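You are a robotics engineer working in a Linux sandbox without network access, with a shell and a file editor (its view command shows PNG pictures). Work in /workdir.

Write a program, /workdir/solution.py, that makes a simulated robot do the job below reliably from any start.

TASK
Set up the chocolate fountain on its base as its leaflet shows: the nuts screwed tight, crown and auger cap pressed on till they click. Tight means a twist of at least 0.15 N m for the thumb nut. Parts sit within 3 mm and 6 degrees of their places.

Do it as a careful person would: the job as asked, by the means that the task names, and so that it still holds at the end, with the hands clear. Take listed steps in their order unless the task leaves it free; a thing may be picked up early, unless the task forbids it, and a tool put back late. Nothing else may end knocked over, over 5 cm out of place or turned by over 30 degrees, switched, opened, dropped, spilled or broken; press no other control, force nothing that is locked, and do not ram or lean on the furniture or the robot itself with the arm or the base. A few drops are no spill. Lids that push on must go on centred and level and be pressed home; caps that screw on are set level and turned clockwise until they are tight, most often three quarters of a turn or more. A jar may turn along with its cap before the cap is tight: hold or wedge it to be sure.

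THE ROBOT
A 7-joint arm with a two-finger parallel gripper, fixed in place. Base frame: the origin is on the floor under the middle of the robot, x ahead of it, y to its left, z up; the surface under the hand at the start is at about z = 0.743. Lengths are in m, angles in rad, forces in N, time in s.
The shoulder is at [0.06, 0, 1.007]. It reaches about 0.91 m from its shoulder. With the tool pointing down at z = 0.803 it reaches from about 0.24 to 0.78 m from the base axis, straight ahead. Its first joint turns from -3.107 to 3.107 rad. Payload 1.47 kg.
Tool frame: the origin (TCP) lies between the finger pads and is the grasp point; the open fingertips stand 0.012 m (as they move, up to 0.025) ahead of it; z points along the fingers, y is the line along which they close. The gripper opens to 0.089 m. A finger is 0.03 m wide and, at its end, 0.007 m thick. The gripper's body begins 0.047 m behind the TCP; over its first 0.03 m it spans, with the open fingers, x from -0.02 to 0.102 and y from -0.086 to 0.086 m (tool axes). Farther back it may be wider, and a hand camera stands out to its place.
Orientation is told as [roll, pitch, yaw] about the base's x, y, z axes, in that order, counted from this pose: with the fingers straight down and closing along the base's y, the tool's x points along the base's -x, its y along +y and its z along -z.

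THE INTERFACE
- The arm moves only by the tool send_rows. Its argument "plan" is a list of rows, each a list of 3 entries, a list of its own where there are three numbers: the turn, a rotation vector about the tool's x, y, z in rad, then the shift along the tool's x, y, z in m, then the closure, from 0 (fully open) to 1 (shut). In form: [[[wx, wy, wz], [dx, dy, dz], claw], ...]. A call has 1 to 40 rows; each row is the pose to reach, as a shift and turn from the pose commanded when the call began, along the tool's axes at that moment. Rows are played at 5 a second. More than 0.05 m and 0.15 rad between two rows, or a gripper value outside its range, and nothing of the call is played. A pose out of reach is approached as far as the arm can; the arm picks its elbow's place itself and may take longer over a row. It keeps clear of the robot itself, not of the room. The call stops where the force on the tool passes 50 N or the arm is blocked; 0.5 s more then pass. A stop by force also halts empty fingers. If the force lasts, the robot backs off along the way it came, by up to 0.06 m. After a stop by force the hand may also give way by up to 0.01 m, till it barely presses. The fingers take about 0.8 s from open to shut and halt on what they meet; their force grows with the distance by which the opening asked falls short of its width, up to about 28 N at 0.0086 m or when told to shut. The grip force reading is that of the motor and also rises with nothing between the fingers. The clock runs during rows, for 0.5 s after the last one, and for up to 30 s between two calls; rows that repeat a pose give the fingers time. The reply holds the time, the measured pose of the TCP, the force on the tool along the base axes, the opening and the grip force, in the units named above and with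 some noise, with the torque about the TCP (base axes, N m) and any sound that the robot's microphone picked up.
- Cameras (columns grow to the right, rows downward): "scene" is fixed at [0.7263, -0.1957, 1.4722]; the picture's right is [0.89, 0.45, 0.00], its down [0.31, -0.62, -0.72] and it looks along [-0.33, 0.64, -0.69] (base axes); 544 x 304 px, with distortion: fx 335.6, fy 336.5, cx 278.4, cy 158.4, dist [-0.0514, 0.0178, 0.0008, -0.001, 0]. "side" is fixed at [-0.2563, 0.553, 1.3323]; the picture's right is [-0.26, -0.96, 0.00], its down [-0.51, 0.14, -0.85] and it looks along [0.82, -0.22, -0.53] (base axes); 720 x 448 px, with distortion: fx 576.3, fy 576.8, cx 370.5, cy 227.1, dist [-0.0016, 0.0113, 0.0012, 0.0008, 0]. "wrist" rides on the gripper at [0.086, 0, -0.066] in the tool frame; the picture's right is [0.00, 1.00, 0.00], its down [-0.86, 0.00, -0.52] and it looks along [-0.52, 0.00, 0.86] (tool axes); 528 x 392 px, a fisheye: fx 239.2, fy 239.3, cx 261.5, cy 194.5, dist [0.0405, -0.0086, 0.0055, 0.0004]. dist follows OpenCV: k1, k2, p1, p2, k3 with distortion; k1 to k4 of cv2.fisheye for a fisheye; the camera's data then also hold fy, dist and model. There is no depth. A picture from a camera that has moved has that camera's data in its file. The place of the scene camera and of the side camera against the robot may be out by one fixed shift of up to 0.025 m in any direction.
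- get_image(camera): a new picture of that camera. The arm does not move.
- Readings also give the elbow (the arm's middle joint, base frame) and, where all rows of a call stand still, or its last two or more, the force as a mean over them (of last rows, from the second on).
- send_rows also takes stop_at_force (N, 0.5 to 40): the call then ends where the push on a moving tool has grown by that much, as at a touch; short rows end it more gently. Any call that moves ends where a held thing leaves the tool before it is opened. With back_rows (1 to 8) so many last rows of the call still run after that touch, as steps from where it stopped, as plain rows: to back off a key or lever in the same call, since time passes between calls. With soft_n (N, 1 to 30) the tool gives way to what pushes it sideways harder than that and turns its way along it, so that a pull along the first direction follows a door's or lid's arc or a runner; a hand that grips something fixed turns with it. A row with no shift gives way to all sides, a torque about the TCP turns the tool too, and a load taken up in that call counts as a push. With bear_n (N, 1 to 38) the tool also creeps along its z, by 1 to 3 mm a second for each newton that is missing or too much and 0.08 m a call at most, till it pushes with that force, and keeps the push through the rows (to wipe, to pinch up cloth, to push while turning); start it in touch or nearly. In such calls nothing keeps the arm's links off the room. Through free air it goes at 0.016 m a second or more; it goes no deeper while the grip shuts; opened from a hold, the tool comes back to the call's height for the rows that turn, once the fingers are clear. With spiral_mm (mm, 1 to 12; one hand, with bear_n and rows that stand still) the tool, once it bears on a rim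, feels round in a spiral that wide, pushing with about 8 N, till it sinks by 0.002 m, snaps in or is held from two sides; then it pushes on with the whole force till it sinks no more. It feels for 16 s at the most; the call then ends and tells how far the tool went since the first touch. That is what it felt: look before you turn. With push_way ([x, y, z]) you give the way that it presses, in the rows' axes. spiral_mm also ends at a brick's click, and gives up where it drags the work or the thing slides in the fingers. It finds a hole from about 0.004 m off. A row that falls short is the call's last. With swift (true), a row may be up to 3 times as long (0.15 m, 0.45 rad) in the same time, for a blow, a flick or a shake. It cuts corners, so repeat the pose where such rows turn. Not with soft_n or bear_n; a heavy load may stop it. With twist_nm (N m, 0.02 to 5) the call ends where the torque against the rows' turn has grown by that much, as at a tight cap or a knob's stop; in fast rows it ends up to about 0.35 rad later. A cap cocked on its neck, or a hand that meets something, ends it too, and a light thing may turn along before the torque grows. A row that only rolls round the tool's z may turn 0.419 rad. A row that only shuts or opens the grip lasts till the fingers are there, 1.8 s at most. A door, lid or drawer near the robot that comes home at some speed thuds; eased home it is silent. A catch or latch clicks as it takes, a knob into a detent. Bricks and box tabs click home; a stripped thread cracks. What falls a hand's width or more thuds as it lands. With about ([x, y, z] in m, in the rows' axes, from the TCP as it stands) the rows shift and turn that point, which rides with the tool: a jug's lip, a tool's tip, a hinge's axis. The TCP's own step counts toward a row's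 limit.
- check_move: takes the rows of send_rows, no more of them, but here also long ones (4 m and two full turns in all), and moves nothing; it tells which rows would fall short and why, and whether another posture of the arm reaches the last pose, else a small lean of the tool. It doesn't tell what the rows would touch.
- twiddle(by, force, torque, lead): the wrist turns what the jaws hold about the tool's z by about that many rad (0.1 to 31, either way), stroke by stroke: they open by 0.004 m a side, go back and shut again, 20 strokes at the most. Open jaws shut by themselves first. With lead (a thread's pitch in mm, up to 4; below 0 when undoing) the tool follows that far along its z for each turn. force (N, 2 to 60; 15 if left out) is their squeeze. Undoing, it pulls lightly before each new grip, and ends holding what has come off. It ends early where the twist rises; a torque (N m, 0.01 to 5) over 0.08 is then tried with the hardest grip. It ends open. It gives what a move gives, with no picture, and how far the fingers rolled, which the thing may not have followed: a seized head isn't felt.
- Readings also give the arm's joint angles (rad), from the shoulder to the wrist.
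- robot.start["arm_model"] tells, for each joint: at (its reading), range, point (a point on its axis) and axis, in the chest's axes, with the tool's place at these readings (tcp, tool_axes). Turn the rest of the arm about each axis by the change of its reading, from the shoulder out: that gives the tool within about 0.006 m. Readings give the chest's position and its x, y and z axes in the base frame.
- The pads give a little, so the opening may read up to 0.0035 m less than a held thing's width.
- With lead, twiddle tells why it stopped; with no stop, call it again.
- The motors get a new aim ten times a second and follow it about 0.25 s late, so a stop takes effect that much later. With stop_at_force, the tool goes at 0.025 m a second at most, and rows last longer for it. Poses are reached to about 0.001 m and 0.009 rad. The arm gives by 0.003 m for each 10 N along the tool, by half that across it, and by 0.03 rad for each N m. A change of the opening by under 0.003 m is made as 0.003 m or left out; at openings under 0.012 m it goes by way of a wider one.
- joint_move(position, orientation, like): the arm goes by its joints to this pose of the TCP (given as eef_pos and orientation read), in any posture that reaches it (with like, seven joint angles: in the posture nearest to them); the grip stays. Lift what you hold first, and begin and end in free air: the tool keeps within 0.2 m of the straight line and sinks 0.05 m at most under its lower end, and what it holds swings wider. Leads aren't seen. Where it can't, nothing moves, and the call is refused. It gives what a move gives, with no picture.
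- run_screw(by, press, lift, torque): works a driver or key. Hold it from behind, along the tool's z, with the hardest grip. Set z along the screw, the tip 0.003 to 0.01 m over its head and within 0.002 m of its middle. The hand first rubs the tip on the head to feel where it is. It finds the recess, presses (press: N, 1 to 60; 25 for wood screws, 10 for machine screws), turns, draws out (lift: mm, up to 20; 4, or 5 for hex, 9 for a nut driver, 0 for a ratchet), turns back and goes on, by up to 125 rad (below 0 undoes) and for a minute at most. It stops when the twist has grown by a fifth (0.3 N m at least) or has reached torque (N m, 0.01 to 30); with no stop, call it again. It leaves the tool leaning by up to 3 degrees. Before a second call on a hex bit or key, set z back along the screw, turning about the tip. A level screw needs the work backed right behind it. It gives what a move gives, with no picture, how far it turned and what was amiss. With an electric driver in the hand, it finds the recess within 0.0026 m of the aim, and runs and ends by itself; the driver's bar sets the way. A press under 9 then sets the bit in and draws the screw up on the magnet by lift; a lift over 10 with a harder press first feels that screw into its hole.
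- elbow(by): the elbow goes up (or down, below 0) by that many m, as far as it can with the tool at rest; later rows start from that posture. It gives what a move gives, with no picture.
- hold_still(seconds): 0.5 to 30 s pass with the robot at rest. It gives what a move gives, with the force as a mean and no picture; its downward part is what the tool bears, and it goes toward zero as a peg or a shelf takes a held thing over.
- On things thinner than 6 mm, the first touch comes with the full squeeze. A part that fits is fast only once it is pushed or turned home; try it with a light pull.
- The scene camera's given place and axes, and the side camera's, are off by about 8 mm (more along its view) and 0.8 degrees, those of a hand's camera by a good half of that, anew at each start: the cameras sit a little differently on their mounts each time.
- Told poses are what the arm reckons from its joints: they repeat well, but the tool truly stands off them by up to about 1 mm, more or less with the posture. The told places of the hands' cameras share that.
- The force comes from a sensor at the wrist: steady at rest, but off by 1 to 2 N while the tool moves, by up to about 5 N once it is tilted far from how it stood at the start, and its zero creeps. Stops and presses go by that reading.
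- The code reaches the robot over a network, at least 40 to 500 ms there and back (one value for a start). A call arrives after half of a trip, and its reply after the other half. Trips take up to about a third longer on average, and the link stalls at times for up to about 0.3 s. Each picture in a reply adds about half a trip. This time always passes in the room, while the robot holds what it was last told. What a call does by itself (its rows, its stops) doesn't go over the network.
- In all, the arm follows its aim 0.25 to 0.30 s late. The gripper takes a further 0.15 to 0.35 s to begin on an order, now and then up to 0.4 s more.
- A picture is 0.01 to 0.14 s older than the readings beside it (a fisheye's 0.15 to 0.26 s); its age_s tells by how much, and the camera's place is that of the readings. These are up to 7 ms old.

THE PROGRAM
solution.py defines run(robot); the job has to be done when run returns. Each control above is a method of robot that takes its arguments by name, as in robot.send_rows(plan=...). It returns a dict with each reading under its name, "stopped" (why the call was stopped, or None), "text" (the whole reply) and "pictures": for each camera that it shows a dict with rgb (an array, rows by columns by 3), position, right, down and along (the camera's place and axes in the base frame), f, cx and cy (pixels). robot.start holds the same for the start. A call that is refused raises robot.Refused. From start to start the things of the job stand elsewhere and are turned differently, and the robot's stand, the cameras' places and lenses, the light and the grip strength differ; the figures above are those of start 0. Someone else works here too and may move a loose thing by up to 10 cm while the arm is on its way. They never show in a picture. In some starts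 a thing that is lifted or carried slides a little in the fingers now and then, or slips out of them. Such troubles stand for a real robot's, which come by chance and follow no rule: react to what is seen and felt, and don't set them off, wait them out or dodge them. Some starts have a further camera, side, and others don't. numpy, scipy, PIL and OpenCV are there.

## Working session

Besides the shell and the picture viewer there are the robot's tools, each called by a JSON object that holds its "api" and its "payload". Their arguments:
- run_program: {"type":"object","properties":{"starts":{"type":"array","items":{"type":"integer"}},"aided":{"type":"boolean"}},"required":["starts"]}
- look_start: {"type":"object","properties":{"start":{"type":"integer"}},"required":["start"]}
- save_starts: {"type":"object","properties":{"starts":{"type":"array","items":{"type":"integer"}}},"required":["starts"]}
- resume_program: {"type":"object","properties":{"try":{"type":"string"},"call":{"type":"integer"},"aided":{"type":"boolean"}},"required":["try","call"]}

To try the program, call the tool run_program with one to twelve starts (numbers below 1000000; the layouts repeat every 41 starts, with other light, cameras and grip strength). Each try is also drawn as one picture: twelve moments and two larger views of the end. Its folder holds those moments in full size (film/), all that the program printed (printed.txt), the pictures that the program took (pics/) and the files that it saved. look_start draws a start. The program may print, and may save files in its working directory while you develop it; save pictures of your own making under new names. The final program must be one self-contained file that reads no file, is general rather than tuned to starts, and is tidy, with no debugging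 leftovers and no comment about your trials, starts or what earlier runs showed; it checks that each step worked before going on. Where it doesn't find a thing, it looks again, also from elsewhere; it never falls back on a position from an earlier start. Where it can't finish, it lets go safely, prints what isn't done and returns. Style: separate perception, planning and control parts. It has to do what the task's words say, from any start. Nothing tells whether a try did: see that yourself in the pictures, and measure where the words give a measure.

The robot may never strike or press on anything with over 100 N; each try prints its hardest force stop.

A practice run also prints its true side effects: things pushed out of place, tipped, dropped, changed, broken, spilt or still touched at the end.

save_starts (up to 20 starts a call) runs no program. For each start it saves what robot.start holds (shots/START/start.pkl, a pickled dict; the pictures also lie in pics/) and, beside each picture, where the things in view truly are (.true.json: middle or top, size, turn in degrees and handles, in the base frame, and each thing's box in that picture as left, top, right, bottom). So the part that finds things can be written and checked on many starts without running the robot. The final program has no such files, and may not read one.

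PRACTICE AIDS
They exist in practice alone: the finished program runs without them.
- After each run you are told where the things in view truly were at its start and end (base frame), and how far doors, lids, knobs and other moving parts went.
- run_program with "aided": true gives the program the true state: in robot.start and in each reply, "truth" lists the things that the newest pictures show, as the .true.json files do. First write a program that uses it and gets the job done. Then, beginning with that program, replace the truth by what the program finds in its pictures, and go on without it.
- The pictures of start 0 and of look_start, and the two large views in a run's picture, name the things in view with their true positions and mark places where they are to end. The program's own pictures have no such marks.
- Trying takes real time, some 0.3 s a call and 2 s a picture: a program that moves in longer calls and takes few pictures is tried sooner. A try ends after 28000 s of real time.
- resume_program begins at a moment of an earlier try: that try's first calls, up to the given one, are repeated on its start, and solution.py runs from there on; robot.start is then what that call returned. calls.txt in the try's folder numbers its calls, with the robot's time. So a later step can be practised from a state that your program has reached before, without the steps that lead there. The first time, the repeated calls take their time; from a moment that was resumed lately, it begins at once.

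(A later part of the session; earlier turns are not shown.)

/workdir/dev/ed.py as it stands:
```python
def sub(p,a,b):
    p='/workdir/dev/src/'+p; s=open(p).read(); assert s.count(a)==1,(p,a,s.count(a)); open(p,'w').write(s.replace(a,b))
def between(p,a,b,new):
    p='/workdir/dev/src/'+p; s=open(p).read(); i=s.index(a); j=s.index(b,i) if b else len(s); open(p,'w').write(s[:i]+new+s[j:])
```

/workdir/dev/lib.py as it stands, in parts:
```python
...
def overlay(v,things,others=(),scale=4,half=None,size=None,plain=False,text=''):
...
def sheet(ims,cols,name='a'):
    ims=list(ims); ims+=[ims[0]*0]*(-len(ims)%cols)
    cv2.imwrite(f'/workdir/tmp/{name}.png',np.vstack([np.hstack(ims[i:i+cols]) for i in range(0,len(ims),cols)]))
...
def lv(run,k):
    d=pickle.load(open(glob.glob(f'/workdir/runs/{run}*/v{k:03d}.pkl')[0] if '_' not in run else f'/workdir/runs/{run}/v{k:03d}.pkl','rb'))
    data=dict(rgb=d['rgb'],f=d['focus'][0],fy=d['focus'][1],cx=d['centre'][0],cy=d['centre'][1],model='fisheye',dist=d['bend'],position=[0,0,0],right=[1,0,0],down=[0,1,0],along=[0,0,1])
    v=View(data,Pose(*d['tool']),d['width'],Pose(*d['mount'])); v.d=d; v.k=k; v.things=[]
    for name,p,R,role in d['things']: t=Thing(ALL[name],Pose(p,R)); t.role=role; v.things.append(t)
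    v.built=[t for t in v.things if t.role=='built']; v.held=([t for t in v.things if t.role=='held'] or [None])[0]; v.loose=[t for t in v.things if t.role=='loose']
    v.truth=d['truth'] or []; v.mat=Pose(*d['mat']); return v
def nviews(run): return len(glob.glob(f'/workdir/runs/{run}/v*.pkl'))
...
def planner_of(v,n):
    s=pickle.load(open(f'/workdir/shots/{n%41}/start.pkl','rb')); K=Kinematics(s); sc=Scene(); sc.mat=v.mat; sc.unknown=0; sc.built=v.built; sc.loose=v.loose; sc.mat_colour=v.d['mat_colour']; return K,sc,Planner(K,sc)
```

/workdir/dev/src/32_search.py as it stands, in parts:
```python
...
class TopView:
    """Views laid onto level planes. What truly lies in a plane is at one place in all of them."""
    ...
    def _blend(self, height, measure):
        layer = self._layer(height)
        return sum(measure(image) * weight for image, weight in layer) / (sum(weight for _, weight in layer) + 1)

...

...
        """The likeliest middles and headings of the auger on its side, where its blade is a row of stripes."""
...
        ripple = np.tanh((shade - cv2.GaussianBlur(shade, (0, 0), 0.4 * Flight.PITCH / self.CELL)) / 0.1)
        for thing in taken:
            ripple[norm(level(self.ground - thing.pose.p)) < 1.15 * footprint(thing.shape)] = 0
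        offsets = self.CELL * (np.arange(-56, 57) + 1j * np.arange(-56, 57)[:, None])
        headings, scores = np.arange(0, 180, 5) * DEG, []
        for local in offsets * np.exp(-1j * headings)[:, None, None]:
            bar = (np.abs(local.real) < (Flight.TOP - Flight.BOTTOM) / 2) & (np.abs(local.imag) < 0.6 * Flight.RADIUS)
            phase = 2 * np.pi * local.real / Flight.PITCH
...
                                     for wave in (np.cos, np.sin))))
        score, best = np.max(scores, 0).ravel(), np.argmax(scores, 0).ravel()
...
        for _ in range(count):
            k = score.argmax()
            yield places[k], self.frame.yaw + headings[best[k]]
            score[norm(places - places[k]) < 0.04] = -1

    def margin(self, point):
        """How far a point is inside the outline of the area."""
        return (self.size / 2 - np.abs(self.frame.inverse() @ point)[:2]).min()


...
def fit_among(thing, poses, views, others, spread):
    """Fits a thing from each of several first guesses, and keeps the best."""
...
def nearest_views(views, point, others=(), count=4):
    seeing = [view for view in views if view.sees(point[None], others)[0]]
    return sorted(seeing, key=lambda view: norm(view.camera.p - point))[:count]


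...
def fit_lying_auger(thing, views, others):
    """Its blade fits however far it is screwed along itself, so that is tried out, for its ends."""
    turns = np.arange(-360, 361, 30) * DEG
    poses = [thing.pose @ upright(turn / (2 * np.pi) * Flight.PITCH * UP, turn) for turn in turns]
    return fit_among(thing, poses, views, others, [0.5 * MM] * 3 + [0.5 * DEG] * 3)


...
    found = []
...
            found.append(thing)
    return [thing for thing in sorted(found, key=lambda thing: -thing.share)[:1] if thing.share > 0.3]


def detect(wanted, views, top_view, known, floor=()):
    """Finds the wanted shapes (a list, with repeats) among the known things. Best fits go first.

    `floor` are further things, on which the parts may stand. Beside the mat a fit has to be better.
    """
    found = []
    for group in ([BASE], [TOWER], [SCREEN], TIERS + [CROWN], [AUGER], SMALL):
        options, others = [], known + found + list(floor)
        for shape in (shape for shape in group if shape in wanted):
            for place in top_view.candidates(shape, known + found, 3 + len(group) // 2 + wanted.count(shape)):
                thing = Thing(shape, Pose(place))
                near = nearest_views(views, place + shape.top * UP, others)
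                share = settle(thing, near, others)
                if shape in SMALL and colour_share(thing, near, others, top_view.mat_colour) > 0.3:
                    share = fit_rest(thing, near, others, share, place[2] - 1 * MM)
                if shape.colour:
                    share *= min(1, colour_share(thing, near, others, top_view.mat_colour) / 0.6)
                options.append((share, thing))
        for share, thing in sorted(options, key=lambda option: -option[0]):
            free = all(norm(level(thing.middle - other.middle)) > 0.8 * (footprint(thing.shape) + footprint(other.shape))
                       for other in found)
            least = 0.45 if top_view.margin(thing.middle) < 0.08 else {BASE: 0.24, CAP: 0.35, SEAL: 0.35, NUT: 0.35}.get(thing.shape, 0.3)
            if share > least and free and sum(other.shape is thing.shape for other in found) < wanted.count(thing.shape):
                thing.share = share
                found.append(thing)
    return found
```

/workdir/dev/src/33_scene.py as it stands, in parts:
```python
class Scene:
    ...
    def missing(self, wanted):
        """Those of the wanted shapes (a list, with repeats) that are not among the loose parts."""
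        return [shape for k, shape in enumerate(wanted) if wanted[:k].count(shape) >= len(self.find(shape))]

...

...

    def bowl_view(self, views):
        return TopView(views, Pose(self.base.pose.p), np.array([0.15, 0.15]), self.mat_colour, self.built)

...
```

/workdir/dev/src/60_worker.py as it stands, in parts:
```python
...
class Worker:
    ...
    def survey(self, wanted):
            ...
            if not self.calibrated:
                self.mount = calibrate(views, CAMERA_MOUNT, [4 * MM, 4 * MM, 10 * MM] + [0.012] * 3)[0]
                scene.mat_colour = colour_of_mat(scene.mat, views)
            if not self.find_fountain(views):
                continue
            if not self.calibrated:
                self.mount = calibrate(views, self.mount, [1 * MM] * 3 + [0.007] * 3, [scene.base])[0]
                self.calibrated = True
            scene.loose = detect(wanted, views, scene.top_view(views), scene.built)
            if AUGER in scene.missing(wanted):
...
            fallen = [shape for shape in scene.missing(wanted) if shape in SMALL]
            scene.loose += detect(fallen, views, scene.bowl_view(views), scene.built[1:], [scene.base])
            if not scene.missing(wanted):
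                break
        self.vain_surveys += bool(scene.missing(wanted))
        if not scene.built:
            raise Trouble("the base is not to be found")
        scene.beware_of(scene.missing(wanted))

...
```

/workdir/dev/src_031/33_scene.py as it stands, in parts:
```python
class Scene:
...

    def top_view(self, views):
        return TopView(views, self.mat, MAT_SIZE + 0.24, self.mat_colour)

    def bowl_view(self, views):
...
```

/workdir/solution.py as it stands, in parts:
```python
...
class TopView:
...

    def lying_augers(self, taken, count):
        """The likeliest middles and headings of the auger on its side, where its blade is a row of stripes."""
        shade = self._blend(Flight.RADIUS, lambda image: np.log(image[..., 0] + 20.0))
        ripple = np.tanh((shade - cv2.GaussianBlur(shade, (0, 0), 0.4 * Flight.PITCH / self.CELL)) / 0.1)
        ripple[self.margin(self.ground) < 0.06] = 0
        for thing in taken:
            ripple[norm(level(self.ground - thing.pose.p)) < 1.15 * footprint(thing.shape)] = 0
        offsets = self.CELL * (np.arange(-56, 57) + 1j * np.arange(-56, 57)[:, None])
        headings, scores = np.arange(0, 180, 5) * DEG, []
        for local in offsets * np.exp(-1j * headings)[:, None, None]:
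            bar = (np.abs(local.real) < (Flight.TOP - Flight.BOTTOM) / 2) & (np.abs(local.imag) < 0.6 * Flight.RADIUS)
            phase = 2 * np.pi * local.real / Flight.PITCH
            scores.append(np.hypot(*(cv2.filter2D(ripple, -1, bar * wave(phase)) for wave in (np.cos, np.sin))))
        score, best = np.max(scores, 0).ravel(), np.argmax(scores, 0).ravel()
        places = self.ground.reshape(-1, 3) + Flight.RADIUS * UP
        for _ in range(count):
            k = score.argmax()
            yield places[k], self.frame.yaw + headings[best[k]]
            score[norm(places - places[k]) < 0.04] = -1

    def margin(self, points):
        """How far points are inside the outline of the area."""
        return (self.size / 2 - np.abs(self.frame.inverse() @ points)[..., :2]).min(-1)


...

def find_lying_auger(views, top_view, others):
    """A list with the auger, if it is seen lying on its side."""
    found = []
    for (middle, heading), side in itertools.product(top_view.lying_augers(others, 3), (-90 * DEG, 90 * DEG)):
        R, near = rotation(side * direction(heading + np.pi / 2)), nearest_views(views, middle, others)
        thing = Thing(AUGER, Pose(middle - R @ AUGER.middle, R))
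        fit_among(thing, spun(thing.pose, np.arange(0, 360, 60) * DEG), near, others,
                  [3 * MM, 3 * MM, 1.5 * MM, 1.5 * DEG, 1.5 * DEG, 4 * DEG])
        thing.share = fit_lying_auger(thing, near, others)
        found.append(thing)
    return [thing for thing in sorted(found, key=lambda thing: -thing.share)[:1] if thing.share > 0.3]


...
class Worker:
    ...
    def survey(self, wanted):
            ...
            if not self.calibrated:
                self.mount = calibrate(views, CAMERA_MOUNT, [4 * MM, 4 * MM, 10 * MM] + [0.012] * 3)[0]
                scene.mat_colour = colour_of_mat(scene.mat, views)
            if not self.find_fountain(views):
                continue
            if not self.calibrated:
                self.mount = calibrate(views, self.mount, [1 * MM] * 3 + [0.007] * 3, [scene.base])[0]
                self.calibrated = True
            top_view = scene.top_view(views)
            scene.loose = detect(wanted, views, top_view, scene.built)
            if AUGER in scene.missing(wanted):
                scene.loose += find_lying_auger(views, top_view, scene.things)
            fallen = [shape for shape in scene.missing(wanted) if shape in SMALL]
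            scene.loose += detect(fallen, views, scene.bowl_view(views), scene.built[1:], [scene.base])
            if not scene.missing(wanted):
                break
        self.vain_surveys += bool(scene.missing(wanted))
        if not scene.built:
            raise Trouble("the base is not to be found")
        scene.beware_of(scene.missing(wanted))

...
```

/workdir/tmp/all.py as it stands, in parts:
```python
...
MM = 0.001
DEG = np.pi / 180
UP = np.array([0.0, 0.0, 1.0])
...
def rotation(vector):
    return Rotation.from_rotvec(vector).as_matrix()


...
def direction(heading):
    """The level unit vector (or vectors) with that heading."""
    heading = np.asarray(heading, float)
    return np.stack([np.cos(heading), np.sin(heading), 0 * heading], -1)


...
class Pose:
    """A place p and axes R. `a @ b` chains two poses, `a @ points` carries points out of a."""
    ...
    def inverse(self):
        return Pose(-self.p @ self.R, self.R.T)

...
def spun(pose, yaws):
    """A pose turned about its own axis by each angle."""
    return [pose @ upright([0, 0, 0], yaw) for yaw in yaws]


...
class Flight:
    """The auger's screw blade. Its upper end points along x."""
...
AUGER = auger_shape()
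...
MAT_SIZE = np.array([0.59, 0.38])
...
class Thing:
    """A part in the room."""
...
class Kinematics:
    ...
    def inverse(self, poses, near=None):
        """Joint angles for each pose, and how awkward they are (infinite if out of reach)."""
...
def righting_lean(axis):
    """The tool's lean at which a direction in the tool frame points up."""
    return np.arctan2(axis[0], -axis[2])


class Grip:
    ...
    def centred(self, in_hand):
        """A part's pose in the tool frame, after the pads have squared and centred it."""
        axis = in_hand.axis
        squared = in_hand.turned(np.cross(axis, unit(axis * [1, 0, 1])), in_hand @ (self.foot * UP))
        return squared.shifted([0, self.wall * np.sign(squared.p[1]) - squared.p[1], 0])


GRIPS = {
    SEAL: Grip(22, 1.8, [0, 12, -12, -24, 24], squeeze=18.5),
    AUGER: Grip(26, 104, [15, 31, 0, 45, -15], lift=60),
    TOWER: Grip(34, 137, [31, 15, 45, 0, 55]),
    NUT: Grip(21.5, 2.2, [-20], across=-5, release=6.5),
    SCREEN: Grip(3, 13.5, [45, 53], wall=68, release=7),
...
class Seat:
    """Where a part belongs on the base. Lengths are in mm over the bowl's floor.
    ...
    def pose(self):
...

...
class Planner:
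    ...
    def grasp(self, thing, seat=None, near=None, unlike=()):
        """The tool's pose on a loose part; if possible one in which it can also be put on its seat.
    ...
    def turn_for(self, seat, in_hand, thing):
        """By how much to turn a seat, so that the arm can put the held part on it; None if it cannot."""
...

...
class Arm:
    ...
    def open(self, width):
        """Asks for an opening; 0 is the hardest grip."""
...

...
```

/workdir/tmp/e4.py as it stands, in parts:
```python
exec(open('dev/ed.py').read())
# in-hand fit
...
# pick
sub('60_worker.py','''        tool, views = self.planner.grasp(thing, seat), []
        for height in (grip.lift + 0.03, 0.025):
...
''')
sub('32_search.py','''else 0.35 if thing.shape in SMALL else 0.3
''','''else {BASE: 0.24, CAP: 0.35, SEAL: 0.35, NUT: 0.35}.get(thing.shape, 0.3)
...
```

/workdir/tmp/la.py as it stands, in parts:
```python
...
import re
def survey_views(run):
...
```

```bash
cd /workdir && python3 - <<'E'
exec(open('dev/ed.py').read())
sub('32_search.py','def lying_augers(self, taken, count):','def lying_augers(self, height, taken, count):')
sub('32_search.py','shade = self._blend(Flight.RADIUS, lambda','shade = self._blend(height, lambda')
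sub('32_search.py','''        ripple[self.margin(self.ground) < 0.06] = 0
''','')
sub('32_search.py','''            scores.append(np.hypot(*(cv2.filter2D(ripple, -1, bar * wave(phase)) for wave in (np.cos, np.sin))))
''','''            scores.append(np.hypot(*(cv2.filter2D(ripple, -1, bar * wave(phase), borderType=cv2.BORDER_CONSTANT)
                                     for wave in (np.cos, np.sin))))
''')
sub('32_search.py','places = self.ground.reshape(-1, 3) + Flight.RADIUS * UP','places = self.ground.reshape(-1, 3) + height * UP')
sub('32_search.py','''    def margin(self, points):
        """How far points are inside the outline of the area."""
        return (self.size / 2 - np.abs(self.frame.inverse() @ points)[..., :2]).min(-1)
''','''    def margin(self, point):
        """How far a point is inside the outline of the area."""
        return (self.size / 2 - np.abs(self.frame.inverse() @ point)[:2]).min()
''')
between('32_search.py','def find_lying_auger(views, top_view, others):','def detect(wanted','''def find_lying_auger(views, on_mat, in_bowl, things):
    """A list with the auger, if it is seen on its side in one of two top views. It may lie aslant."""
    guesses = [*on_mat.lying_augers(Flight.RADIUS, things, 3), *in_bowl.lying_augers(Flight.RADIUS + 6 * MM, [], 2)]
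    found = []
    for (middle, heading), side in itertools.product(guesses, (-1, 1)):
        near, across = nearest_views(views, middle, things), direction(heading + np.pi / 2)
        axes = [rotation(side * tilt * across) for tilt in DEG * np.array([82, 90, 98])]
        poses = [pose for R in axes for pose in spun(Pose(middle - R @ AUGER.middle, R), DEG * np.array([0, 90, 180, 270]))]
        thing = Thing(AUGER, poses[0])
        if fit_among(thing, poses, near, things, [3 * MM, 3 * MM, 2.5 * MM, 2.5 * DEG, 2.5 * DEG, 4 * DEG]) > 0.2:
            thing.share = fit_lying_auger(thing, near, things)
            found.append(thing)
    return [thing for thing in sorted(found, key=lambda thing: -thing.share)[:1] if thing.share > 0.3]


''')
sub('33_scene.py','''    def top_view(self, views):
        return TopView(views, self.mat, MAT_SIZE + 0.24, self.mat_colour)
''','''    def top_view(self, views, border=0.12):
        return TopView(views, self.mat, MAT_SIZE + 2 * border, self.mat_colour)
''')
sub('60_worker.py','''            top_view = scene.top_view(views)
            scene.loose = detect(wanted, views, top_view, scene.built)
            if AUGER in scene.missing(wanted):
                scene.loose += find_lying_auger(views, top_view, scene.things)
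''','''            scene.loose = detect(wanted, views, scene.top_view(views), scene.built)
            if AUGER in scene.missing(wanted):
                scene.loose += find_lying_auger(views, scene.top_view(views, 0.06), scene.bowl_view(views), scene.things)
''')
E
cat > tmp/la4.py <<'E'
exec(open('/workdir/tmp/la.py').read().split("if __name__")[0])
ims=[]
for run in ('033_start79','033_start75','032_start76','032_start53','032_start71'):
    V=survey_views(run)[:6]; w=lv(run,nviews(run)-1)
    if run[2]=='3': w=lv(run,V[-1].k+7); w.loose=w.loose or lv(run,V[0].k-1).loose
    w.loose=[t for t in w.loose if t.shape is not AUGER]; w.built=w.built[:2]; K,sc,P=planner_of(w,0)
    tr=[x for u in V for x in u.truth if 'auger' in x['name'] and 'cap' not in x['name']][0]
    t0=time.time(); r=find_lying_auger(V,sc.top_view(V,.06),sc.bowl_view(V),sc.things)
    print(run,'truth',tr['centre'],tr['tilt'],[(t.middle*1e3,round(t.pose.tilt/DEG),round(t.share,2)) for t in r],'%.0fs'%(time.time()-t0))
    if r and run[2]=='3':
        a=r[0]; ims.append(overlay(nearest_views(V,a.middle,sc.things)[0],r,sc.things,size=400)); sc.loose.append(a)
        try:
            tool=P.grasp(a); ih=tool.inverse()@a.pose
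            print('  lean %.0f'%(np.arccos(-tool.R[2,2])/DEG),'righting %.0f'%(righting_lean(ih.axis)/DEG),'at',(a.pose.inverse()@(tool@[0,0,.015]))*1e3,'turn',P.turn_for(Seat(sc.base,AUGER,10,[30],leeway=42*DEG),GRIPS[AUGER].centred(ih),a))
        except Trouble as e: print('  ',e)
if ims: sheet(ims,2)
E
python3 tmp/la4.py | cut -c1-200
```

```text
033_start79 truth [0.468, 0.418, 0.836] 98 [] 8s
033_start75 truth [0.626, 0.335, 0.833] 85 [(array([592.69, 342.61, 830.32]), 97, np.float64(0.38))] 8s
  lean 28 righting 69 at [ 2.99 -1.41 93.76] turn 3.665191429188092
032_start76 truth [0.573, 0.068, 0.756] 90 [(array([572.91,  67.54, 756.24]), 89, np.float64(0.45))] 11s
032_start53 truth [0.558, 0.453, 0.756] 90 [(array([557.96, 454.05, 757.9 ]), 92, np.float64(0.43))] 17s
032_start71 truth [0.344, 0.462, 0.824] 0 [] 5s
```

```bash
cd /workdir && ls dev dev/src | head -60 && wc -l dev/src/*.py && cat dev/build.sh && cat tmp/la4.py | head -60
```

```text
dev:
L
T
V
base0.py
build.sh
cal0.py
cam0.py
chaos.sh
circ0.py
ed.py
exp
fing0.py
kin0.py
lib.py
src
src_026
src_027
src_028
src_030
src_031
t1.py
t10.py
t11.py
t12.py
t13.py
t14.py
t15.py
t16.py
t17.py
t18.py
t19.py
t2.py
t20.py
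t21.py
t22.py
t23.py
t24.py
t25.py
t26.py
t27.py
t28.py
t29.py
t3.py
t30.py
t31.py
t32.py
t33.py
t34.py
t35.py
t36.py
t37.py
t38.py
t39.py
t4.py
t40.py
t41.py
t42.py
t5.py
t50.py
    16 dev/src/00_head.py
   114 dev/src/10_geometry.py
   236 dev/src/20_shapes.py
    79 dev/src/30_views.py
   244 dev/src/31_fit.py
   242 dev/src/32_search.py
    59 dev/src/33_scene.py
    78 dev/src/34_tracking.py
    80 dev/src/41_kinematics.py
   451 dev/src/42_planner.py
   140 dev/src/50_arm.py
   338 dev/src/60_worker.py
   388 dev/src/70_job.py
  2465 total
#!/bin/bash
# build.sh [final]
cd /workdir; cat dev/src/*.py > solution.py; [ "$1" = final ] || cat dev/tail.py >> solution.py; python3 -m py_compile solution.py && wc -l solution.py
exec(open('/workdir/tmp/la.py').read().split("if __name__")[0])
ims=[]
for run in ('033_start79','033_start75','032_start76','032_start53','032_start71'):
    V=survey_views(run)[:6]; w=lv(run,nviews(run)-1)
    if run[2]=='3': w=lv(run,V[-1].k+7); w.loose=w.loose or lv(run,V[0].k-1).loose
    w.loose=[t for t in w.loose if t.shape is not AUGER]; w.built=w.built[:2]; K,sc,P=planner_of(w,0)
    tr=[x for u in V for x in u.truth if 'auger' in x['name'] and 'cap' not in x['name']][0]
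    t0=time.time(); r=find_lying_auger(V,sc.top_view(V,.06),sc.bowl_view(V),sc.things)
    print(run,'truth',tr['centre'],tr['tilt'],[(t.middle*1e3,round(t.pose.tilt/DEG),round(t.share,2)) for t in r],'%.0fs'%(time.time()-t0))
    if r and run[2]=='3':
        a=r[0]; ims.append(overlay(nearest_views(V,a.middle,sc.things)[0],r,sc.things,size=400)); sc.loose.append(a)
        try:
            tool=P.grasp(a); ih=tool.inverse()@a.pose
            print('  lean %.0f'%(np.arccos(-tool.R[2,2])/DEG),'righting %.0f'%(righting_lean(ih.axis)/DEG),'at',(a.pose.inverse()@(tool@[0,0,.015]))*1e3,'turn',P.turn_for(Seat(sc.base,AUGER,10,[30],leeway=42*DEG),GRIPS[AUGER].centred(ih),a))
        except Trouble as e: print('  ',e)
if ims: sheet(ims,2)
```

```bash
cd /workdir && diff -r dev/src_031 dev/src | head -400
```

```text
diff -r dev/src_031/31_fit.py dev/src/31_fit.py
14c14
<         return self.shape in SMALL and self.pose.tilt > 30 * DEG
---
>         return self.pose.tilt > 30 * DEG
diff -r dev/src_031/32_search.py dev/src/32_search.py
85a86,105
>     def lying_augers(self, height, taken, count):
>         """The likeliest middles and headings of the auger on its side, where its blade is a row of stripes."""
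>         shade = self._blend(height, lambda image: np.log(image[..., 0] + 20.0))
>         ripple = np.tanh((shade - cv2.GaussianBlur(shade, (0, 0), 0.4 * Flight.PITCH / self.CELL)) / 0.1)
>         for thing in taken:
>             ripple[norm(level(self.ground - thing.pose.p)) < 1.15 * footprint(thing.shape)] = 0
>         offsets = self.CELL * (np.arange(-56, 57) + 1j * np.arange(-56, 57)[:, None])
>         headings, scores = np.arange(0, 180, 5) * DEG, []
>         for local in offsets * np.exp(-1j * headings)[:, None, None]:
>             bar = (np.abs(local.real) < (Flight.TOP - Flight.BOTTOM) / 2) & (np.abs(local.imag) < 0.6 * Flight.RADIUS)
>             phase = 2 * np.pi * local.real / Flight.PITCH
>             scores.append(np.hypot(*(cv2.filter2D(ripple, -1, bar * wave(phase), borderType=cv2.BORDER_CONSTANT)
>                                      for wave in (np.cos, np.sin))))
>         score, best = np.max(scores, 0).ravel(), np.argmax(scores, 0).ravel()
>         places = self.ground.reshape(-1, 3) + height * UP
>         for _ in range(count):
>             k = score.argmax()
>             yield places[k], self.frame.yaw + headings[best[k]]
>             score[norm(places - places[k]) < 0.04] = -1
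> 
170a191,212
> 
> 
> def fit_lying_auger(thing, views, others):
>     """Its blade fits however far it is screwed along itself, so that is tried out, for its ends."""
>     turns = np.arange(-360, 361, 30) * DEG
>     poses = [thing.pose @ upright(turn / (2 * np.pi) * Flight.PITCH * UP, turn) for turn in turns]
>     return fit_among(thing, poses, views, others, [0.5 * MM] * 3 + [0.5 * DEG] * 3)
> 
> 
> def find_lying_auger(views, on_mat, in_bowl, things):
>     """A list with the auger, if it is seen on its side in one of two top views. It may lie aslant."""
>     guesses = [*on_mat.lying_augers(Flight.RADIUS, things, 3), *in_bowl.lying_augers(Flight.RADIUS + 6 * MM, [], 2)]
>     found = []
>     for (middle, heading), side in itertools.product(guesses, (-1, 1)):
>         near, across = nearest_views(views, middle, things), direction(heading + np.pi / 2)
>         axes = [rotation(side * tilt * across) for tilt in DEG * np.array([82, 90, 98])]
>         poses = [pose for R in axes for pose in spun(Pose(middle - R @ AUGER.middle, R), DEG * np.array([0, 90, 180, 270]))]
>         thing = Thing(AUGER, poses[0])
>         if fit_among(thing, poses, near, things, [3 * MM, 3 * MM, 2.5 * MM, 2.5 * DEG, 2.5 * DEG, 4 * DEG]) > 0.2:
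>             thing.share = fit_lying_auger(thing, near, things)
>             found.append(thing)
>     return [thing for thing in sorted(found, key=lambda thing: -thing.share)[:1] if thing.share > 0.3]
diff -r dev/src_031/33_scene.py dev/src/33_scene.py
30,31c30,31
<     def top_view(self, views):
<         return TopView(views, self.mat, MAT_SIZE + 0.24, self.mat_colour)
---
>     def top_view(self, views, border=0.12):
>         return TopView(views, self.mat, MAT_SIZE + 2 * border, self.mat_colour)
diff -r dev/src_031/34_tracking.py dev/src/34_tracking.py
4c4
<     lean = 4 * DEG if shape in (SEAL, NUT) else 0.3 * DEG if shape is AUGER else 1.5 * DEG
---
>     lean = 4 * DEG if shape in (SEAL, NUT) else 0.3 * DEG if shape is AUGER and not thing.toppled else 1.5 * DEG
9c9,11
<     if shape.period:
---
>     if shape is AUGER and thing.toppled:
>         fit_lying_auger(thing, views, others)
>     elif shape.period:
64c66
< def fit_seated(thing, seat, views, others):
---
> def fit_seated(thing, seat, views, others, mat_colour):
71a74,75
>     if thing.shape.colour:
>         thing.share *= min(1, colour_share(thing, views, others, mat_colour) / 0.4)
diff -r dev/src_031/42_planner.py dev/src/42_planner.py
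190a191,192
>         hand = hand_points(grip.opening, 14 * MM)  # even beside the mat, it should keep above the mat's top
>         cost += [max(TABLE_Z - (tool @ hand)[:, 2].min(), 0) / MM for tool in tools]
251,253c253,254
<         waist = pose @ ((11 * MM if thing.shape is NUT else thing.shape.middle[2]) * UP)
<         height = waist[2] - thing.middle[2] + thing.shape.depth(pose.tilt) - 1.5 * MM
<         headings = heading_of(pose.axis) + (HEADINGS if pose.tilt > 165 * DEG else DEG * np.array([0, 15, 165, 180, 195, 345]))
---
>         waists = {NUT: [11], AUGER: [120, 100, 80, 60]}.get(thing.shape, [thing.shape.middle[2] / MM])
>         turns = HEADINGS if pose.tilt > 165 * DEG else DEG * np.array([0, 15, 165, 180, 195, 345])
255c256,258
<         for heading, lean, across in itertools.product(headings, DEG * np.array([-20, -10, 0, 15, 30]), MM * np.array([-8, 0, 7])):
---
>         for waist, turn, lean, across in itertools.product(pose @ np.outer(waists, MM * UP), turns,
>                                                            DEG * np.array([-28, -20, -10, 0, 15, 30]),
>                                                            MM * np.array([-8, 0, 7])):
259c262,263
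<             axes, deep = attitude(heading, lean), min((height - corner_dip(lean)) / np.cos(lean), 9 * MM)
---
>             height = waist[2] - thing.middle[2] + thing.shape.depth(pose.tilt) - 1.5 * MM
>             axes, deep = attitude(heading_of(pose.axis) + turn, lean), min((height - corner_dip(lean)) / np.cos(lean), 9 * MM)
265c269
<                              + 8 * abs(axis[1]))
---
>                              + 8 * abs(axis[1]) + abs(norm(waist - pose.p) - MM * waists[0]) / 0.04)
diff -r dev/src_031/60_worker.py dev/src/60_worker.py
132a133,134
>             if AUGER in scene.missing(wanted):
>                 scene.loose += find_lying_auger(views, scene.top_view(views, 0.06), scene.bowl_view(views), scene.things)
331c333,334
<             if fit_seated(thing, seat.pose, views, self.in_the_way(thing)) > 0.25 and seat.holds(thing):
---
>             share = fit_seated(thing, seat.pose, views, self.in_the_way(thing), self.scene.mat_colour)
>             if share > 0.25 and seat.holds(thing):
diff -r dev/src_031/70_job.py dev/src/70_job.py
88a89
>         self.lost_over_seat = False  # whether it last left the hand over its seat
121c122,123
<         thing.pose, self.placed, self.seat, self.grasps = seat.pose, None, None, []
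---
>         thing.pose, self.placed, self.seat = seat.pose, None, None
>         self.grasps, self.lost_over_seat = [], False
142a145,147
>         if self.seat and (self.held or self.placed):
>             place = self.held_pose().p if self.held else self.seat.pose.p
>             self.lost_over_seat = norm(level(place - self.seat.pose.p)) < 0.04
157c162
<         if seat.shape in scene.missing(self.left):
---
>         if self.lost_over_seat and seat.shape in scene.missing(self.left):
226c231
<         if self.held.shape is not seat.shape or self.held.toppled:
---
>         if self.held.shape is not seat.shape or self.held.toppled and seat.shape in SMALL:
```

```bash
cd /workdir && cat dev/src/00_head.py dev/src/10_geometry.py dev/src/20_shapes.py dev/src/30_views.py
```

```text
"""Sets up the chocolate fountain on its base, in the order of its leaflet.

The order is: shaft seal, auger, tower, three thumb nuts, crumb screen, the four tiers from
the largest to the smallest, crown, auger cap.

The file has five parts: geometry and shapes, perception, planning, control, and the job.
Lengths are in m unless a table says mm, angles in rad, forces in N.
"""
import contextlib
import itertools

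import cv2
import numpy as np
from scipy.ndimage import distance_transform_edt, gaussian_filter1d
from scipy.optimize import least_squares
from scipy.spatial.transform import Rotation
# ======================================================================================
# Geometry
# ======================================================================================

MM = 0.001
DEG = np.pi / 180
UP = np.array([0.0, 0.0, 1.0])
TABLE_Z = 0.743


class Trouble(Exception):
    """A step cannot go on as planned."""


def rotation(vector):
    return Rotation.from_rotvec(vector).as_matrix()


def rotation_vector(matrix):
    return Rotation.from_matrix(matrix).as_rotvec()


def direction(heading):
    """The level unit vector (or vectors) with that heading."""
    heading = np.asarray(heading, float)
    return np.stack([np.cos(heading), np.sin(heading), 0 * heading], -1)


def heading_of(vector):
    return np.arctan2(vector[..., 1], vector[..., 0])


def wrap(angle, period=2 * np.pi):
    return (angle + period / 2) % period - period / 2


def norm(vectors):
    return np.linalg.norm(vectors, axis=-1)


def unit(vectors):
    return vectors / (norm(vectors)[..., None] + 1e-12)


def level(vector):
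    return vector * [1.0, 1.0, 0.0]


def attitude(heading, lean=0.0):
    """Tool axes with the camera toward `heading`; with `lean` the fingers point that way too."""
    return rotation(heading * UP) @ np.diag([1.0, -1.0, -1.0]) @ rotation([0.0, lean, 0.0])


class Pose:
    """A place p and axes R. `a @ b` chains two poses, `a @ points` carries points out of a."""

    def __init__(self, p=(0.0, 0.0, 0.0), R=np.eye(3)):
        self.p = np.array(p, float)
        R = np.asarray(R, float)
        self.R = 1.5 * R - 0.5 * R @ R.T @ R  # keeps rounding errors from growing

    def __matmul__(self, other):
        if isinstance(other, Pose):
            return Pose(self.p + self.R @ other.p, self.R @ other.R)
        return np.asarray(other, float) @ self.R.T + self.p

    def inverse(self):
        return Pose(-self.p @ self.R, self.R.T)

    def shifted(self, shift):
        return Pose(self.p + shift, self.R)

    def turned(self, vector, centre):
        """This pose after a turn by a rotation vector about a point."""
        turn = rotation(vector)
        return Pose(centre + turn @ (self.p - centre), turn @ self.R)

    def toward(self, goal, share):
        turn = rotation_vector(self.R.T @ goal.R)
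        return Pose(self.p + share * (goal.p - self.p), self.R @ rotation(share * turn))

    def gap(self, other):
        """The distance and the angle to another pose."""
        return norm(other.p - self.p), norm(rotation_vector(self.R.T @ other.R))

    @property
    def axis(self):
        return self.R[:, 2]

    @property
    def tilt(self):
        return np.arccos(np.clip(self.R[2, 2], -1, 1))

    @property
    def yaw(self):
        return np.arctan2(self.R[1, 0] - self.R[0, 1], self.R[0, 0] + self.R[1, 1])


def upright(p, yaw=0.0):
    return Pose(p, rotation(yaw * UP))


def spun(pose, yaws):
    """A pose turned about its own axis by each angle."""
    return [pose @ upright([0, 0, 0], yaw) for yaw in yaws]


def line(start, goal, step=0.04, turn=0.12):
    """Poses on the straight way from start (left out) to goal."""
    distance, angle = start.gap(goal)
    count = int(np.ceil(max(distance / step, angle / turn, 1)))
    return [start.toward(goal, k / count) for k in range(1, count + 1)]


# ======================================================================================
# Shapes of the parts and of the hand
# ======================================================================================


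def stroke(corners, spacing=2 * MM):
    """Points and directions along a chain of straight edges."""
    points, tangents = [], []
    for a, b in itertools.pairwise(np.asarray(corners, float)):
        count = max(1, round(norm(b - a) / spacing))
        points.append(a + np.outer((np.arange(count) + 0.5) / count, b - a))
        tangents.append(np.tile(unit(b - a), (count, 1)))
    return np.concatenate(points), np.concatenate(tangents)


def circle(radius, height, centre=np.zeros(3)):
    """Points and directions along a level circle."""
    angles = np.linspace(0, 2 * np.pi, int(np.clip(4.5 * radius / MM, 16, 120)), endpoint=False)
    return centre + radius * direction(angles) + height * UP, direction(angles + np.pi / 2)


def joined(edges):
    return tuple(np.concatenate(column) for column in zip(*edges))


def tube(inner, outer, bottom, top):
    return [(inner, bottom), (outer, bottom), (outer, top), (inner, top)]


class Turned:
    """A body of revolution. The outline runs outward, up and back in, as (radius, height) in mm."""

    def __init__(self, outline, rings=(), at=(0, 0, 0), sides=True):
        self.outline = MM * np.array(outline, float)
        self.at = MM * np.array(at, float)
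        self.rings = [circle(MM * radius, MM * height, self.at) for radius, height in rings]
        self.sides = sides
        self.start = self.outline
        self.run = np.roll(self.outline, -1, 0) - self.outline

    def edges(self, eye):
        """The rings, and the lines where the sides turn away from an eye."""
        eye = eye - self.at
        edges = list(self.rings)
        for (radius, height), (widening, rise) in zip(self.start, self.run):
            if not self.sides or rise < 3 * MM or radius == 0:
                continue
            cosine = (radius + widening / rise * (eye[2] - height)) / (np.hypot(*eye[:2]) + 1e-9)
            if abs(cosine) < 0.95:
                for way in direction(heading_of(eye) + np.arccos(cosine) * np.array([-1, 1])):
                    foot = self.at + radius * way + height * UP
                    edges.append(stroke([foot, foot + widening * way + rise * UP]))
        return edges

    def hides(self, eye, points):
        """Which points lie behind this body, seen from the eye."""
        eye, rays = eye - self.at, (points - eye)[:, None]
        (radius, height), (widening, rise) = self.start.T, self.run.T
        rise = np.where(rise == 0, 1e-5, rise)
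        slope = widening / rise
        at_eye, growth = radius + slope * (eye[2] - height), slope * rays[..., 2]
        a = rays[..., 0] ** 2 + rays[..., 1] ** 2 - growth ** 2
        b = rays[..., 0] * eye[0] + rays[..., 1] * eye[1] - at_eye * growth
        c = eye[0] ** 2 + eye[1] ** 2 - at_eye ** 2
        root = np.sqrt(np.maximum(b * b - a * c, 0))
        hidden = np.zeros(len(points), bool)
        for sign in (-1, 1):
            t = (sign * root - b) / (a + 1e-15)
            share = (eye[2] + t * rays[..., 2] - height) / rise
            hidden |= ((root > 0) & (t > 0) & ((1 - t) * norm(rays) > 1.5 * MM)
                       & (share > 0) & (share < 1)).any(1)
        return hidden


class Flight:
    """The auger's screw blade. Its upper end points along x."""

    RADIUS, PITCH, BOTTOM, TOP = 13 * MM, 16 * MM, 17 * MM, 145 * MM

    def __init__(self):
        self.at = np.zeros(3)
        self.outline = np.array(tube(0, self.RADIUS, 0, self.TOP))
        angles = -np.arange(0, 2 * np.pi * (self.TOP - self.BOTTOM) / self.PITCH, 0.25)
        rim = self.RADIUS * direction(angles) + np.outer(self.TOP + angles / (2 * np.pi) * self.PITCH, UP)
        self.lines = [stroke(rim, 1), stroke([rim[0], rim[0] - [7 * MM, 0, 0]], 0.5 * MM)]

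    def edges(self, eye):
        return self.lines

    def hides(self, eye, points):
        way = unit(eye - points)
        reach = 2 * self.RADIUS / np.maximum(norm(level(way)), 0.2)
        nearest = np.maximum(-(level(points) * way).sum(1) / (norm(level(way)) ** 2 + 1e-6) - reach / 2, 2 * MM)
        path = points[:, None] + (nearest[:, None] + np.outer(reach, np.linspace(0, 1, 16)))[..., None] * way[:, None]
        inside = (norm(level(path)) < self.RADIUS - 0.3 * MM) & (path[..., 2] < self.TOP) & (path[..., 2] > self.BOTTOM)
        sheet = np.floor((path[..., 2] - self.TOP) / self.PITCH - np.unwrap(heading_of(path)) / (2 * np.pi))
        return ((np.diff(sheet) != 0) & inside[:, 1:] & inside[:, :-1]).any(1)


class Shape:
    """A part: turned bodies, further edges and a coloured face, about its upright axis."""

    MARGIN = 60  # mm round the part for which its distance is tabled

    def __init__(self, name, bodies, lines=(), period=0.0, marks=(), colour=None, skirt=(), rests=()):
        self.name, self.bodies, self.lines = name, bodies, list(lines)
        self.period = period  # the turn after which it looks the same; 0 if it is round
        self.marks = MM * np.array(marks)  # circles to search for: edges, or of the part's colour
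        self.colour = colour
        self.rests = DEG * np.array(rests)  # for small parts: the tilts at which they can lie still
        outlines = [body.outline for body in bodies if not body.at.any()]
        outlines += [MM * np.array(skirt, float)] if skirt else []
        self.corners = np.concatenate(outlines)
        self.radius, self.top, self.bottom = *self.corners.max(0), self.corners[:, 1].min()
        self.middle = (self.top + self.bottom) / 2 * UP
        self._table = self._distances(outlines)

    def _distances(self, outlines):
        size = np.array([self.top - self.bottom, self.radius]) / MM + self.MARGIN
        solid = np.zeros(size.astype(int), np.uint8)
        for outline in outlines:
            cv2.fillPoly(solid, [np.round((outline - [0, self.bottom]) / MM).astype(np.int32)], 1)
        solid = np.maximum.accumulate(solid[::-1])[::-1]
        return MM * (distance_transform_edt(solid == 0) - distance_transform_edt(solid))

    def distance(self, points):
        """How far points are from the part and all that is under it."""
        rows = np.round((points[..., 2] - self.bottom) / MM).astype(int)
        columns = np.round(np.hypot(points[..., 0], points[..., 1]) / MM).astype(int)
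        return self._table[np.clip(rows, 0, len(self._table) - 1),
                           np.minimum(columns, self._table.shape[1] - 1)]

    def depth(self, tilt):
        """How far its lowest point is under its middle when it is tilted."""
        return ((self.corners - self.middle[1:]) @ [np.sin(tilt), -np.cos(tilt)]).max()

    def edges(self, eye, telling=False):
        """The edges as seen from an eye; with `telling`, only those that show how it is turned."""
        bodies = [body for body in self.bodies if not telling or body.at.any() or isinstance(body, Flight)]
        return joined(self.lines + [edge for body in bodies for edge in body.edges(eye)])

    def hides(self, eye, points):
        return np.any([body.hides(eye, points) for body in self.bodies], 0)


STUD_CIRCLE = 49.0
STUD_HEADINGS = np.array([0, 120, 240]) * DEG


def base_shape():
    """Its origin is the middle of the bowl's floor; x points to a stud."""
    bowl = Turned([(0, -72), (66, -72), (66, -3), (73, -3), (93.5, 19.5), (90.5, 21.5), (70.8, 0), (0, 0)],
                  [(70.8, 0), (90.5, 21.5), (93.5, 19.5)], sides=False)
    studs = [Turned(tube(0, 2.75, 0, 17.5), [(2.75, 0), (2.75, 17.5)], STUD_CIRCLE * way)
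             for way in direction(STUD_HEADINGS)]
    shaft = Turned(tube(0, 5, 0, 10), [(5, 0), (5, 10)])
    square = Turned(tube(0, 4, 10, 24), sides=False)
    return Shape("base", [bowl, shaft, square] + studs, period=120 * DEG, marks=[(70.8, 0), (93.5, 19.5)])


def auger_shape():
    core = Turned([(0, 0), (9, 0), (9, 16), (5, 16), (5, 146), (3, 146), (3, 161), (2, 162), (0, 162)],
                  [(9, 0), (5, 146), (3, 161)])
    return Shape("auger", [core, Flight()], period=360 * DEG, marks=[(8, 138), (6, 75)], colour="white")


def tower_shape():
    """x points along one of its feet."""
    heights, radii = [12, 50, 78, 106, 134, 157], [26.1, 23.8, 21.6, 19.4, 17.1]
    wall = [(radius, heights[k + end]) for k, radius in enumerate(radii) for end in (0, 1)]
    ledges = [(radius - 0.3, height) for radius, height in wall[1:-1:2]]
    body = Turned([(14.2, 12)] + wall + [(16.2, 158), (14.2, 158)], [wall[0], (16.2, 158), (14.2, 158)] + ledges)
    lines = []
    for heading in STUD_HEADINGS:
        turn = rotation(heading * UP)
        for side in (-1, 1):
            foot = [(38, 8.5 * side, 3.5), (55, 8.5 * side, 3.5), (59, 5 * side, 3.5), (59, 0, 3.5)]
            lines.append(stroke(MM * np.array(foot) @ turn.T, 1.3 * MM))
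        lines.append(circle(3.3 * MM, 3.5 * MM, STUD_CIRCLE * MM * turn[:, 0]))
    return Shape("tower", [body], lines, 120 * DEG, marks=[(14.2, 158), (16.5, 158), (19.2, 134)],
                 skirt=[(0, 0), (60, 0), (60, 4), (38, 4), (28, 20), (0, 20)])


def tier_shape(name, bore, collar, rim):
    """The skirt mirrors what is round it, so only the collar's edges are relied on."""
    skirt = [(rim - 1.5, 0), (rim, 1), ((2 * rim + collar) / 3, 9.5), (collar, 17)]
    rings = [(collar, 17), (collar, 27), (bore, 27), (bore, 15.4)]
    return Shape(name, [Turned(skirt + rings[1:], rings)], marks=rings[1:3])


BASE = base_shape()
SEAL = Shape("shaft seal", [Turned(tube(5.2, 11, 0, 10), [(11, 0), (11, 10), (5.2, 10), (5.2, 0)])],
             marks=[(8, 10)], colour="red", rests=[0, 90])
AUGER = auger_shape()
TOWER = tower_shape()
NUT = Shape("thumb nut", [Turned([(3.1, 0), (7.5, 0), (7.5, 6), (10.6, 6), (10.6, 16), (3.1, 16)],
                                 [(3.1, 0), (7.5, 0), (10.6, 6), (10.4, 16), (3.1, 16)])],
            marks=[(7, 16)], colour="dark", rests=[0, 54, 90, 180])
SCREEN = Shape("crumb screen", [Turned(tube(66.5, 69.5, 0, 24), tube(66.5, 69.5, 0, 24))],
               marks=[(66.5, 24), (69.5, 24)])
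TIERS = [tier_shape("largest tier", 24.3, 27.7, 61), tier_shape("large tier", 22.1, 25.4, 52),
         tier_shape("small tier", 19.9, 23.2, 43), tier_shape("smallest tier", 17.7, 21, 35)]
CROWN = Shape("crown", [Turned([(17.5, 0), (21, 0), (21, 8), (28, 20), (28, 22), (25.2, 22), (17.6, 11), (9.9, 11),
                                (9.9, 8), (17.5, 8)], [(28, 22), (25.2, 22), (17.6, 11), (9.9, 11)], sides=False)],
              marks=[(28, 22), (9.9, 11)])
CAP = Shape("auger cap", [Turned([(0, 0), (12.9, 0), (12.9, 25.5), (11, 28), (0, 28)], [(12.9, 0), (12.9, 25.5)])],
            marks=[(8, 27)], colour="white", rests=[0, 90])
SMALL = [CAP, SEAL, NUT]

FULL_OPENING = 0.0888
EMPTY = 1.2 * MM  # shut fingers that read less hold nothing


def tip_reach(width):
    """How far the fingertips stand ahead of the TCP at an opening."""
    swing = 0.035465 - (FULL_OPENING - width) / 2
    return np.sqrt(0.055 ** 2 - swing ** 2) - 0.029939


def hand_boxes(width):
    """The hand as boxes in the tool frame: (lowest corner, highest corner) of each."""
    pad, tip = width / 2 / MM, tip_reach(width) / MM
    knuckle = 57 + 0.66 * pad
    finger = [((-16, pad, tip - 40), (16, pad + 7, tip)),
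              ((-9, pad + 7, tip - 40), (9, pad + 14, tip - 10)),
              ((-20, pad, tip - 56), (20, pad + 24, tip - 34)),
              ((-20, max(pad - 22, 0), -60), (20, pad + 32, tip - 48)),
              ((-12, pad, -75), (12, knuckle, -38))]
    other = [((x0, -y1, z0), (x1, -y0, z1)) for (x0, y0, z0), (x1, y1, z1) in finger]
    body = [((-24, -52, -80), (24, 52, -46)), ((-31, -52, -120), (31, 52, -80)),
            ((-38, -52, -190), (38, 52, -120)), ((-57, -16, -120), (-31, 16, -82))]
    camera = [((78, -14, -101), (112, 14, -66)), ((55, -10, -118), (85, 10, -88)),
              ((31, -10, -130), (58, 10, -105))]
    return MM * np.array(finger + other + body + camera, float)


# ======================================================================================
# Perception
# ======================================================================================

CAMERA_PITCH = np.arcsin(0.51693)
CAMERA_MOUNT = Pose([0.0864, 0.0, -0.0669],
                    [[0, -np.cos(CAMERA_PITCH), -np.sin(CAMERA_PITCH)],
                     [1, 0, 0],
                     [0, -np.sin(CAMERA_PITCH), np.cos(CAMERA_PITCH)]])
MAT_SIZE = np.array([0.59, 0.38])
MAT_THICKNESS = 6 * MM


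def nudged(pose, change):
    """A pose after a small shift and turn, six numbers along its own axes."""
    return pose @ Pose(change[:3], rotation(change[3:6]))


def sample(image, pixels, how=cv2.INTER_LINEAR):
    """The image's values at pixel places given in an array of any shape."""
    flat = pixels.reshape(-1, 2).astype(np.float32)
    grid = np.resize(flat, (len(flat) // 1024 + 1, 1024, 2))
    values = cv2.remap(image, grid[..., 0], grid[..., 1], how)
    return values.reshape(1024 * len(grid), -1)[:len(flat)].reshape(pixels.shape[:-1] + image.shape[2:])


class Picture:
    """A picture with its camera's lens and place."""

    def __init__(self, data):
        self.rgb = np.ascontiguousarray(data["rgb"])
        self.focus = np.array([data["f"], data.get("fy", data["f"])])
        self.centre = np.array([data["cx"], data["cy"]])
        self.fisheye = data.get("model") == "fisheye"
        bend = np.array(data.get("dist", np.zeros(4)), float)
        self.bend = bend[:4] if self.fisheye else np.r_[bend[:2], 0, 0]
        self.camera = Pose(data["position"], np.c_[data["right"], data["down"], data["along"]])

    def pixels(self, points, camera=None):
        camera = camera or self.camera
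        q = (points - camera.p) @ camera.R
        off_axis = np.hypot(q[..., 0], q[..., 1]) + 1e-12
        if self.fisheye:
            t = np.arctan2(off_axis, q[..., 2])
        else:
            t = np.minimum(off_axis / np.maximum(q[..., 2], 1e-6), 3.0)
        t2, k = t * t, self.bend
        bent = t * (1 + t2 * (k[0] + t2 * (k[1] + t2 * (k[2] + t2 * k[3]))))
        return q[..., :2] * (bent / off_axis)[..., None] * self.focus + self.centre


def is_blue(colours):
    red, green, blue = np.moveaxis(colours + 1.0, -1, 0)
    return (blue > 1.2 * red) & (green > 1.12 * red) & (blue < 1.5 * green) & (blue > 30)


def find_mat(pictures):
    """The pose of the blue mat, x along its length: the rectangle that covers most blue. Or None."""
    cell, half = 0.005, 240
    steps = cell * np.arange(-half, half + 1)
    x, y = np.meshgrid(steps, steps)
    ground = np.stack([x, y, np.full_like(x, TABLE_Z)], -1)
    votes = np.zeros(x.shape, np.float32)
    for picture in pictures:
        smooth = cv2.GaussianBlur(picture.rgb, (0, 0), 1)
        votes += is_blue(sample(smooth, picture.pixels(ground)))
    votes = np.minimum(votes, 2) ** 2
    box = tuple(int(size) for size in MAT_SIZE / cell // 2 * 2 + 1)
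    best = (0.3, None)
    for degrees in range(180):
        turn = cv2.getRotationMatrix2D((half, half), degrees, 1)
        cover = cv2.blur(cv2.warpAffine(votes, turn, votes.shape), box)
        row, column = np.unravel_index(cover.argmax(), cover.shape)
        if cover[row, column] > best[0]:
            axes = upright([0, 0, TABLE_Z], degrees * DEG)
            best = (cover[row, column], axes @ Pose([steps[column], steps[row], 0]))
    return best[1]
```

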